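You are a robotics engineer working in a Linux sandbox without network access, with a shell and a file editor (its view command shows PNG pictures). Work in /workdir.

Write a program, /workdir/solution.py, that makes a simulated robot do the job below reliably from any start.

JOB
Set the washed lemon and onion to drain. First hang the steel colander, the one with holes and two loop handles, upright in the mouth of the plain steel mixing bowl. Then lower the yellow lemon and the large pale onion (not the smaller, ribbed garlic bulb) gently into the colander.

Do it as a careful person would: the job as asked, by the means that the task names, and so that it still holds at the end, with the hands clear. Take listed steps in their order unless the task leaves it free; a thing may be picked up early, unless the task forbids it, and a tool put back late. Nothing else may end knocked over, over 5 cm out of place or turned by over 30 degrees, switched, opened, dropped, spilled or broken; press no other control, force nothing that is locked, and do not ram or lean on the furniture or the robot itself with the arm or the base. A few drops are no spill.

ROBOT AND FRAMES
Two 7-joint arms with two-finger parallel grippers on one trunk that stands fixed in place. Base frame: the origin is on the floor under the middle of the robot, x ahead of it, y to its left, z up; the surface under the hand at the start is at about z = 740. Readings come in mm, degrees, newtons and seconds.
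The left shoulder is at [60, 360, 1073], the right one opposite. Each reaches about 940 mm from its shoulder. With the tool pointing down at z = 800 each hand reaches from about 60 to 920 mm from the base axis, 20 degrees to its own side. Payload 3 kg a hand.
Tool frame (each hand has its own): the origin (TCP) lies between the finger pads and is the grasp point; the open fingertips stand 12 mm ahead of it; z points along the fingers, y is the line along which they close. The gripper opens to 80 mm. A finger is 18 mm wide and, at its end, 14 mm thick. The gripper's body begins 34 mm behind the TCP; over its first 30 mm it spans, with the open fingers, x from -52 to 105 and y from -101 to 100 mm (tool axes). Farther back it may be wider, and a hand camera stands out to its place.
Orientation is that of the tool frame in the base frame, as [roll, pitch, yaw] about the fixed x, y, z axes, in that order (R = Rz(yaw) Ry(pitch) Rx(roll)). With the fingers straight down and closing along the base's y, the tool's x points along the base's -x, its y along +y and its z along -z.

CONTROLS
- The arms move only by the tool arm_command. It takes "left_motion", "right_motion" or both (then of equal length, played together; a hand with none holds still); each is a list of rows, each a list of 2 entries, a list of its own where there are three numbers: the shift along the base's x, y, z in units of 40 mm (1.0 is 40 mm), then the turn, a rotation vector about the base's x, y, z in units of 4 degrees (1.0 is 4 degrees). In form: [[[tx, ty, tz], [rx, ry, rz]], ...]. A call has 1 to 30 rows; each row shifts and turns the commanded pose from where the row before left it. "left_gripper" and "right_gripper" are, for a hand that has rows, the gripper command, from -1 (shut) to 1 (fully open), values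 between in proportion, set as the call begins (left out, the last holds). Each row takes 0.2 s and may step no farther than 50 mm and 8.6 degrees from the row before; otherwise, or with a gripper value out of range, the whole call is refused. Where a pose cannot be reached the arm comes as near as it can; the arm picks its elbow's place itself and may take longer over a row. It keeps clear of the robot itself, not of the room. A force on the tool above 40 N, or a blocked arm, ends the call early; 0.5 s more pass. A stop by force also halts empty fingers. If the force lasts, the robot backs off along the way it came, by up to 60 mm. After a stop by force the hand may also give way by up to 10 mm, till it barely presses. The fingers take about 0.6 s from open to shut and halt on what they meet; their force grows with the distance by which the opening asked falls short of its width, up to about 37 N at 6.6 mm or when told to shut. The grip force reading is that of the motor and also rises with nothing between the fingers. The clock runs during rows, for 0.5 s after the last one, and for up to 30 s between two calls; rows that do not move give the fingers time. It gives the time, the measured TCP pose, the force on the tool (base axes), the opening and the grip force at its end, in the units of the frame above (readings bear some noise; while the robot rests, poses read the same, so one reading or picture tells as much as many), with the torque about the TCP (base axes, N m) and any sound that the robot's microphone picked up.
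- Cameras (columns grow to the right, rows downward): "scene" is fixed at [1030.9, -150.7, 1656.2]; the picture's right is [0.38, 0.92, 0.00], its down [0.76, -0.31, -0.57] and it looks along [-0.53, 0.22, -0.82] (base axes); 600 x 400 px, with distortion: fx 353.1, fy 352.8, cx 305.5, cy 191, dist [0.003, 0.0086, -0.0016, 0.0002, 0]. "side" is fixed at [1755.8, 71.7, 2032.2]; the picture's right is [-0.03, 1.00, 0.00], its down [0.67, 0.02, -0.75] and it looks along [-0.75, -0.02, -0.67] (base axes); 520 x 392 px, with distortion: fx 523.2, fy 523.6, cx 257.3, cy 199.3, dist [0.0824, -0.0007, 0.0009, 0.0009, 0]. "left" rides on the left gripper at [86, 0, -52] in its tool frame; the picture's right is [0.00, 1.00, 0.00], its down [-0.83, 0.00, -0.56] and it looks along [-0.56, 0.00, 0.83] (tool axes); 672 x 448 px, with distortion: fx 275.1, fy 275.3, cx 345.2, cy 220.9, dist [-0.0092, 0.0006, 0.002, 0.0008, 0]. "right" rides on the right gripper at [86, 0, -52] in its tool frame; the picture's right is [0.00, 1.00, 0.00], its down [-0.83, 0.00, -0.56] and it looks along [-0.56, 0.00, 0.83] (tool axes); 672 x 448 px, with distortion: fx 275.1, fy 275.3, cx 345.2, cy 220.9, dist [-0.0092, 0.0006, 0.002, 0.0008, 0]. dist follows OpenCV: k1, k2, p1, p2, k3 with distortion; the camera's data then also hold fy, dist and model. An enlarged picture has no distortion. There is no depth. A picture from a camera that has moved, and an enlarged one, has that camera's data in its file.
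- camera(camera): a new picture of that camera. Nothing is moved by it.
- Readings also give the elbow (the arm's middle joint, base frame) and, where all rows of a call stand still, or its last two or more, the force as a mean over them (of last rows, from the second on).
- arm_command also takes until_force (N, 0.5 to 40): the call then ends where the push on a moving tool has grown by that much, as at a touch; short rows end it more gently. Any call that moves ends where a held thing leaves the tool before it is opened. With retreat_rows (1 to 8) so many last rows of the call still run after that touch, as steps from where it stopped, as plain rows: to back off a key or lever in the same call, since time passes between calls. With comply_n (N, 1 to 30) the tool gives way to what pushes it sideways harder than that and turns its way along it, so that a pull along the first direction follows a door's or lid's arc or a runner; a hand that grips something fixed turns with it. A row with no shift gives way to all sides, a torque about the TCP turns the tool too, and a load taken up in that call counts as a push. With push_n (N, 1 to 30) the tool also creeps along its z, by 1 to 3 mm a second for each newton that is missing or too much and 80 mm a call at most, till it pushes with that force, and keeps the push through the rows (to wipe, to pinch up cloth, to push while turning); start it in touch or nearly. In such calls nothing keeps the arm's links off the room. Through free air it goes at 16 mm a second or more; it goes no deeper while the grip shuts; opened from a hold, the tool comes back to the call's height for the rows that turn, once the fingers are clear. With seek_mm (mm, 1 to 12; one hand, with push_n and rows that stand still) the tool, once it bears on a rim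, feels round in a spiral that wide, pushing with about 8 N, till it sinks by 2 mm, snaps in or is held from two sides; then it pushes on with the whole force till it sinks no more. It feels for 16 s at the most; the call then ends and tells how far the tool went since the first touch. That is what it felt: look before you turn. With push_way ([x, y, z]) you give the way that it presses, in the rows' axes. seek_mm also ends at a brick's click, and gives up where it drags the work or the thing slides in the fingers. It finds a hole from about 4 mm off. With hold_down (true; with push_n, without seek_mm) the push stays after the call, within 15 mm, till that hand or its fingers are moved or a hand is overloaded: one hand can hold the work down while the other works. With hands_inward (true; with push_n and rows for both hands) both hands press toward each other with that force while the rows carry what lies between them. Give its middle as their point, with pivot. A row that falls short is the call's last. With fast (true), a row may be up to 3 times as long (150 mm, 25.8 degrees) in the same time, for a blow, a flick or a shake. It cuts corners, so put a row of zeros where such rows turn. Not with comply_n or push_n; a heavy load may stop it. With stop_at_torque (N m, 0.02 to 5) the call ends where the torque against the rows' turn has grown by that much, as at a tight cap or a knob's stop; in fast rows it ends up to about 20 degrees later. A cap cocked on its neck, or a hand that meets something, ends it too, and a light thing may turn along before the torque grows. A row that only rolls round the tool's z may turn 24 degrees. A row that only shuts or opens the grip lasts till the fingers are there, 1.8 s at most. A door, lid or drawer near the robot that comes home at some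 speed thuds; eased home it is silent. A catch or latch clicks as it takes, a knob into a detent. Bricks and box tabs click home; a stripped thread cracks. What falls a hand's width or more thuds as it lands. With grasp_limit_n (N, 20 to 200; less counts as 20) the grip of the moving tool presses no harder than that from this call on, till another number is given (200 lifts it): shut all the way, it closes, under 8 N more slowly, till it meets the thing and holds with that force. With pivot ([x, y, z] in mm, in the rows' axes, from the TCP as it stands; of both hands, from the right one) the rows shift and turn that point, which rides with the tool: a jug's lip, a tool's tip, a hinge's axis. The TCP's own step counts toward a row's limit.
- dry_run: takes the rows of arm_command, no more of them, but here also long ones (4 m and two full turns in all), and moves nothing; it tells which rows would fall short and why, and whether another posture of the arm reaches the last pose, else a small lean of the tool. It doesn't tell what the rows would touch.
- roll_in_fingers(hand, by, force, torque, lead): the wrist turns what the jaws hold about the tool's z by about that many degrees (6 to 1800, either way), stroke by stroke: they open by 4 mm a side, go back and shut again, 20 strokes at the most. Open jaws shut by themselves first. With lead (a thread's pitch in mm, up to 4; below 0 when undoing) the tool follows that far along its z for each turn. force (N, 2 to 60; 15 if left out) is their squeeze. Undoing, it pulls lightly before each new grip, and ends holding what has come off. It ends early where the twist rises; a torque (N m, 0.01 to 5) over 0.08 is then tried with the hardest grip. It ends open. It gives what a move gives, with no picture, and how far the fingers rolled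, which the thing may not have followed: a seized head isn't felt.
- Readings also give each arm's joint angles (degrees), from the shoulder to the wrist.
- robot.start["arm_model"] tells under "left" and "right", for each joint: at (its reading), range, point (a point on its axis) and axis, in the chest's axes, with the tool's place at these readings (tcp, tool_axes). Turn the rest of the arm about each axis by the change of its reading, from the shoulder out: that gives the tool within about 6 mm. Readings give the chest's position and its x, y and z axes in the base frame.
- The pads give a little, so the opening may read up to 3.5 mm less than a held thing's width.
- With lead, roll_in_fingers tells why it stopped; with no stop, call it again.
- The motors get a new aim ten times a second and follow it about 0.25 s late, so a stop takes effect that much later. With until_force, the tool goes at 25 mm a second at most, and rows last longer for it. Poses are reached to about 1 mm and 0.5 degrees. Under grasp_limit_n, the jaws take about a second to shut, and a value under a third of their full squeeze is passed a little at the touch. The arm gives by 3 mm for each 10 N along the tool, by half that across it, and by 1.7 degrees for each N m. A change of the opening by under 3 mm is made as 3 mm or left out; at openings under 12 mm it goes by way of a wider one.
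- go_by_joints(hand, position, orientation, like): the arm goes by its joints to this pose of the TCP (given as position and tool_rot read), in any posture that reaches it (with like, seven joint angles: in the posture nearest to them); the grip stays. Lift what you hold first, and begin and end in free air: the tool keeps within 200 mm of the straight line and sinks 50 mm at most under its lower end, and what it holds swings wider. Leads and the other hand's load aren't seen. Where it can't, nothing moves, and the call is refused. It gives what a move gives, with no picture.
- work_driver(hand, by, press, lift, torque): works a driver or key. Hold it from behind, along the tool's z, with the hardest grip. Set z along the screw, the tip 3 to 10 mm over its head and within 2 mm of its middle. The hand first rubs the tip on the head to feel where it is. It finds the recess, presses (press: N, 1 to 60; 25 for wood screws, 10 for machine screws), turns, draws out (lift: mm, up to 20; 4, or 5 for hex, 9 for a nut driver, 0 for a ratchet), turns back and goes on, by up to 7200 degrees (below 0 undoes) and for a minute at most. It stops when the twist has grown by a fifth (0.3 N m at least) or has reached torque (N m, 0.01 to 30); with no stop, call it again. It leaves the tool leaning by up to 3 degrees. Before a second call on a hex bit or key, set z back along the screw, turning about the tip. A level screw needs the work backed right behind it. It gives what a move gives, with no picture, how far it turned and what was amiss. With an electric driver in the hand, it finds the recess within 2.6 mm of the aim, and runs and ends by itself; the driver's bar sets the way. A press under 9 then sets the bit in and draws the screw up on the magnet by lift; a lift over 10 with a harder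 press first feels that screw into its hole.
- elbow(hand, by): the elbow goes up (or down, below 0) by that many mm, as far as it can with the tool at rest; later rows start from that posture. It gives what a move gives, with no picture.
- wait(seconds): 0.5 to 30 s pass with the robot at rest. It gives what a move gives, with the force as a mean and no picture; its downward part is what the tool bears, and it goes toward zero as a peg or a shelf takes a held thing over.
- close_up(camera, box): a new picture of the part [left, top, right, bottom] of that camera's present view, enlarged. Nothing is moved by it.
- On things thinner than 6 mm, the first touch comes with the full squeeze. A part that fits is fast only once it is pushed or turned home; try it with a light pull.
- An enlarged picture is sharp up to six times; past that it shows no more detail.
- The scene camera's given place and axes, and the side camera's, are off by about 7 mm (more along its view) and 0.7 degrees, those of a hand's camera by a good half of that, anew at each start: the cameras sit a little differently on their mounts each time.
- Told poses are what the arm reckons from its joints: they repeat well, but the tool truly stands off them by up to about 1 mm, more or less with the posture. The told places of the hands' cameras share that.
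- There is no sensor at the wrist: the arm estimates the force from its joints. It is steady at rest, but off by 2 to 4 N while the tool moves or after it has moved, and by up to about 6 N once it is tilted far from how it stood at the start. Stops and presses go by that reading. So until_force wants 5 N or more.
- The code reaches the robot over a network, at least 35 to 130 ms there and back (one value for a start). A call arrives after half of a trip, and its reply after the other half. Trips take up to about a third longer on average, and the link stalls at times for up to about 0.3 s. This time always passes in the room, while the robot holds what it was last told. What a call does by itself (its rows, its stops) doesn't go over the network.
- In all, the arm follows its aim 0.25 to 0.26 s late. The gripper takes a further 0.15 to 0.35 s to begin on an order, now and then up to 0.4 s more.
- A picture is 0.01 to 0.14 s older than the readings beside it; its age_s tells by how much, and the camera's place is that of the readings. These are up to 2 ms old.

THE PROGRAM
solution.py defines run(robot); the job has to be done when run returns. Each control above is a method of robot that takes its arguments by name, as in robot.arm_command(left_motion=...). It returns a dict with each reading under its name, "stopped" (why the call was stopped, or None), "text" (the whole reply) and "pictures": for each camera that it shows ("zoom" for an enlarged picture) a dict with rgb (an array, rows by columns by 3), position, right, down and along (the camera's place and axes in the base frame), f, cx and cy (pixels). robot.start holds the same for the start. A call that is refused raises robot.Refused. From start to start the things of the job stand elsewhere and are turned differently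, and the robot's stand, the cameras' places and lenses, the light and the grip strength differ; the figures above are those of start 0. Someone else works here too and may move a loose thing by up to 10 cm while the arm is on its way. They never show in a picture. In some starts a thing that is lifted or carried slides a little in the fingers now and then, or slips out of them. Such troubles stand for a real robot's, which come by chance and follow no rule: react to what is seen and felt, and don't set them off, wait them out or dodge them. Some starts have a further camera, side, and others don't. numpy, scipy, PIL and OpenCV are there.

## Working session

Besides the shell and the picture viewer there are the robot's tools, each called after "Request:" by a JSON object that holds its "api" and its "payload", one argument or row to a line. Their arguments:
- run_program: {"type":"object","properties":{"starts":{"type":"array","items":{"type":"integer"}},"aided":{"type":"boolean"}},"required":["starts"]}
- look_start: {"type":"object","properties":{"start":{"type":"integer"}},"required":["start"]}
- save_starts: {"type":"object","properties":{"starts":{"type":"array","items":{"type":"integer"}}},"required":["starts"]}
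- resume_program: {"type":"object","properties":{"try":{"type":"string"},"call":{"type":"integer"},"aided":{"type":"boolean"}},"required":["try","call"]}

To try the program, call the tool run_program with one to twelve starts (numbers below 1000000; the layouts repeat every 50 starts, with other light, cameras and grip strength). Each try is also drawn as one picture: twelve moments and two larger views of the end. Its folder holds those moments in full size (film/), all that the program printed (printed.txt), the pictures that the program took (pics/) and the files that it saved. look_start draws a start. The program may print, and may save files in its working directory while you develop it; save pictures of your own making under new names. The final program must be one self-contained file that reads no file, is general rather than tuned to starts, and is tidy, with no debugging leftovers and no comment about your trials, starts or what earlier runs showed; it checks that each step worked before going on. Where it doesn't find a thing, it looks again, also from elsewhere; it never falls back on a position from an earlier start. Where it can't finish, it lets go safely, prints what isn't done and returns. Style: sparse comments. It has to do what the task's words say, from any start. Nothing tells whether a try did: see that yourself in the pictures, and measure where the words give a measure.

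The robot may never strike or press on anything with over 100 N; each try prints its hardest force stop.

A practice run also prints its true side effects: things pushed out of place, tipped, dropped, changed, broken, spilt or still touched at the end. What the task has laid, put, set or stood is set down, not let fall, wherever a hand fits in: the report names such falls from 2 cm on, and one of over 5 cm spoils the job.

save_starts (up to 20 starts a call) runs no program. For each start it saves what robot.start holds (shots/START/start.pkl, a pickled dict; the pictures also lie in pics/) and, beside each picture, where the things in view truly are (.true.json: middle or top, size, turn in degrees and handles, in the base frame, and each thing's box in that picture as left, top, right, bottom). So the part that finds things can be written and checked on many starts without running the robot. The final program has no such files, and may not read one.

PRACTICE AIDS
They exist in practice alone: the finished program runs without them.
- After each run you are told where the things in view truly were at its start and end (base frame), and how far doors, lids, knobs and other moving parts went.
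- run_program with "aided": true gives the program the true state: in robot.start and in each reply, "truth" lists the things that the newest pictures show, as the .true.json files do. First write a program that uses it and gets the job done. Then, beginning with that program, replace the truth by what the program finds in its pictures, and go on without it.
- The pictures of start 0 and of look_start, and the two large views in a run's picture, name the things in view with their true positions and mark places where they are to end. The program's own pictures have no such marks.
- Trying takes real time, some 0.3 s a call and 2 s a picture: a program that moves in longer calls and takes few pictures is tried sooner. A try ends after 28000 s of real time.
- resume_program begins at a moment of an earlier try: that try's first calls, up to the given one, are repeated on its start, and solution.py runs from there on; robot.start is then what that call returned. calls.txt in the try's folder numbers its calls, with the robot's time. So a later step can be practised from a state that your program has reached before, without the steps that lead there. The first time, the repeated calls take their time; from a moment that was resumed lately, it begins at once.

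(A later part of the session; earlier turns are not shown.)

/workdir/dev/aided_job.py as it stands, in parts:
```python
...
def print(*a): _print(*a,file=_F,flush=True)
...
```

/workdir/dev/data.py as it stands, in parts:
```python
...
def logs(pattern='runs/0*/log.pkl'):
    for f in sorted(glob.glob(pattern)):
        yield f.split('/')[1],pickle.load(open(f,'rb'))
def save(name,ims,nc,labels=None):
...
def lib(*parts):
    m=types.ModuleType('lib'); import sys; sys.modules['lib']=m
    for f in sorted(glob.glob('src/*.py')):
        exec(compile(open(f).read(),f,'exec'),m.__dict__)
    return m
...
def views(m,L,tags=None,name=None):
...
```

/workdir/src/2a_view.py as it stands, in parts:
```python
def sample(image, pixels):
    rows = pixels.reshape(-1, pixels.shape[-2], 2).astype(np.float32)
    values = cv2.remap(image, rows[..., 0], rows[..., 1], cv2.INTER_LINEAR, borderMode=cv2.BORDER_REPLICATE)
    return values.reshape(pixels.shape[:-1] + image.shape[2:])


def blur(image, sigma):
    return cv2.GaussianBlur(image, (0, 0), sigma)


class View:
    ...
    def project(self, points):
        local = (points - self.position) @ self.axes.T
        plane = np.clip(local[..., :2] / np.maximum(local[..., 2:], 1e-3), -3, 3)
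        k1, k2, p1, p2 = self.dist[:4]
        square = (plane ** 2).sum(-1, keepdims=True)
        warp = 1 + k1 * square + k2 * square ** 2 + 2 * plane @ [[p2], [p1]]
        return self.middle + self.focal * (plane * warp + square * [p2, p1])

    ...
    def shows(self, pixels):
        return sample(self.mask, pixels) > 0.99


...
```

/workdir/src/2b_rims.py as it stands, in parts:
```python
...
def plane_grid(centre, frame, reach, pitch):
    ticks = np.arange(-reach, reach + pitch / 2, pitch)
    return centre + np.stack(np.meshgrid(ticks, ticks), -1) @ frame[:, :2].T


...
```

View /workdir/view/a.png

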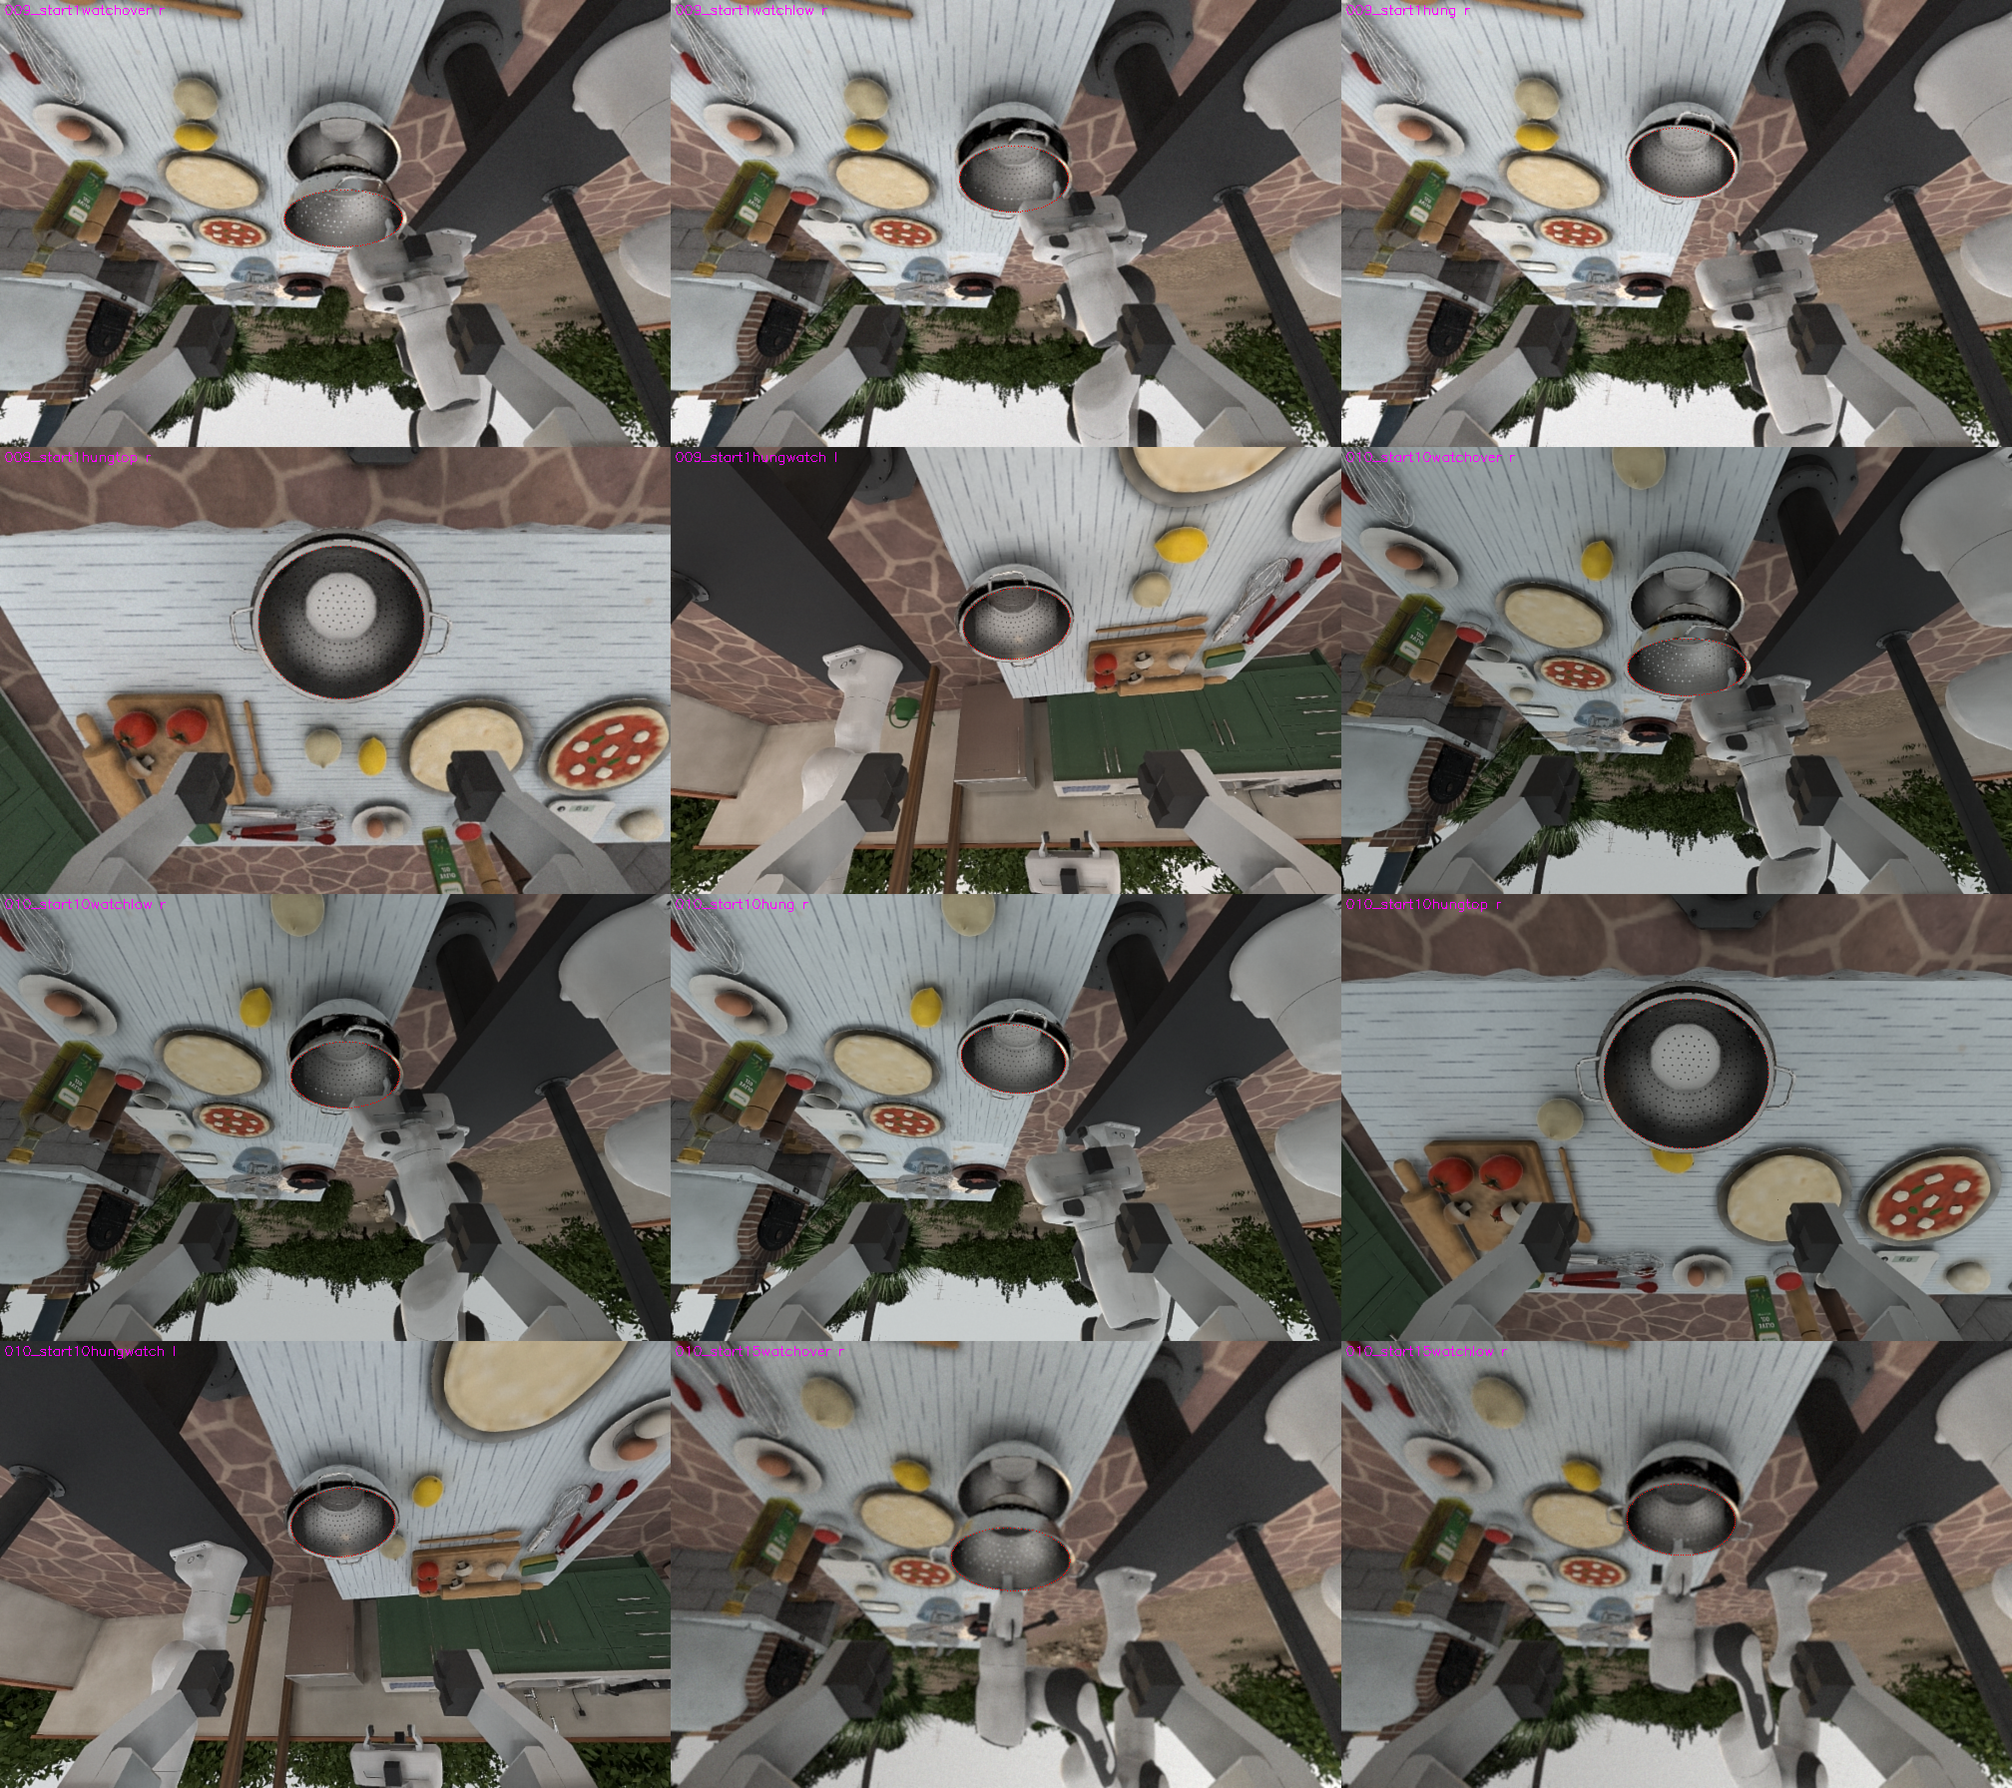

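```bash
cd /workdir && cat > /tmp/a.py <<'EOF'
import sys,time,collections; sys.path.insert(0,'dev')
from data import *
m=lib()
S=collections.defaultdict(list); sizes={}
def add(v,truth):
    c=np.log(m.blur(v.rgb,1.0)+10); yel=(c[...,0]+c[...,1])/2-c[...,2]; red=c[...,0]-c[...,1]; lum=c.mean(2)
    g=m.plane_grid(np.array([600,0,740.]),np.eye(3),400,10); g=g[:,(g[0,:,0]>430)&(g[0,:,0]<900)]; px=v.project(g); k=v.shows(px)
    F=np.dstack([yel,red,lum]); q=m.sample(F,px)[k]
    w=np.median(q[q[:,0]<np.percentile(q[:,0],35)],0); S['cloth'].append(w)
    for t in truth:
        if 'centre' not in t or 'size' not in t: continue
        p=v.project(m.plane_grid(np.array(t['centre']),np.eye(3),min(t['size'][:2])/4,3))
        if v.shows(p).all() and np.linalg.norm(p[0,0]-v.middle)<300:
            S[t['name']].append(np.median(m.sample(F,p).reshape(-1,3),0)-w); sizes[t['name']]=(t['size'],t['centre'][2])
for name,L in list(logs('runs/0[01][09]*/log.pkl')):
    H,V=views(m,L,lambda t:t in('survey','survey2'),name)
    for v in V: add(v,[v.T[n] for n in v.seen])
np.set_printoptions(precision=2)
for n,x in S.items(): print(f'{n:22}',len(x),np.min(x,0),np.median(x,0),np.max(x,0),sizes.get(n))
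ims=[]
for name,L in list(logs('runs/0[01][09]*/log.pkl'))[:6]:
    H,V=views(m,L,lambda t:t in('survey2',),name); v=V[0]
    c=np.log(v.rgb+10); yel=(c[...,0]+c[...,1])/2-c[...,2]
    ims+=[v.rgb,(yel+0.15)*350]
save('a',ims,4)
EOF
python3 /tmp/a.py
```

```text
cloth                  33 [-0.1  -0.08  4.89] [-0.03 -0.04  5.09] [ 0.01 -0.    5.33] None
steel mixing bowl      18 [ 0.05  0.05 -0.49] [ 0.05  0.05 -0.38] [ 0.06  0.05 -0.18] ([229.0, 225.0, 110.0], 795.0)
colander               20 [ 0.05  0.04 -0.19] [ 0.05  0.04 -0.14] [ 0.06  0.05 -0.05] ([270.0, 213.0, 113.0], 796.0)
lemon                  25 [ 1.2   0.21 -0.45] [ 1.26  0.22 -0.38] [ 1.3   0.22 -0.32] ([84.0, 58.0, 57.0], 768.0)
onion                  25 [ 0.27  0.1  -0.23] [ 0.28  0.1  -0.18] [ 0.29  0.11 -0.12] ([74.0, 74.0, 78.0], 779.0)
wooden spoon           12 [ 0.21  0.14 -0.51] [ 0.23  0.16 -0.46] [ 0.32  0.21 -0.42] ([269.0, 43.0, 14.0], 747.0)
mushroom               8 [ 0.16  0.09 -0.2 ] [ 0.16  0.1  -0.09] [ 0.17  0.11 -0.06] ([50.0, 50.0, 44.0], 782.0)
wooden board           2 [ 0.4   0.24 -0.52] [ 0.41  0.25 -0.49] [ 0.41  0.25 -0.47] ([300.0, 210.0, 22.0], 751.0)
cherry tomato          2 [ 0.6   0.63 -1.26] [ 0.63  0.65 -1.23] [ 0.67  0.67 -1.2 ] ([30.0, 30.0, 27.0], 776.0)
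whisk                  1 [ 0.03  0.04 -0.42] [ 0.03  0.04 -0.42] [ 0.03  0.04 -0.42] ([289.0, 56.0, 53.0], 767.0)
```

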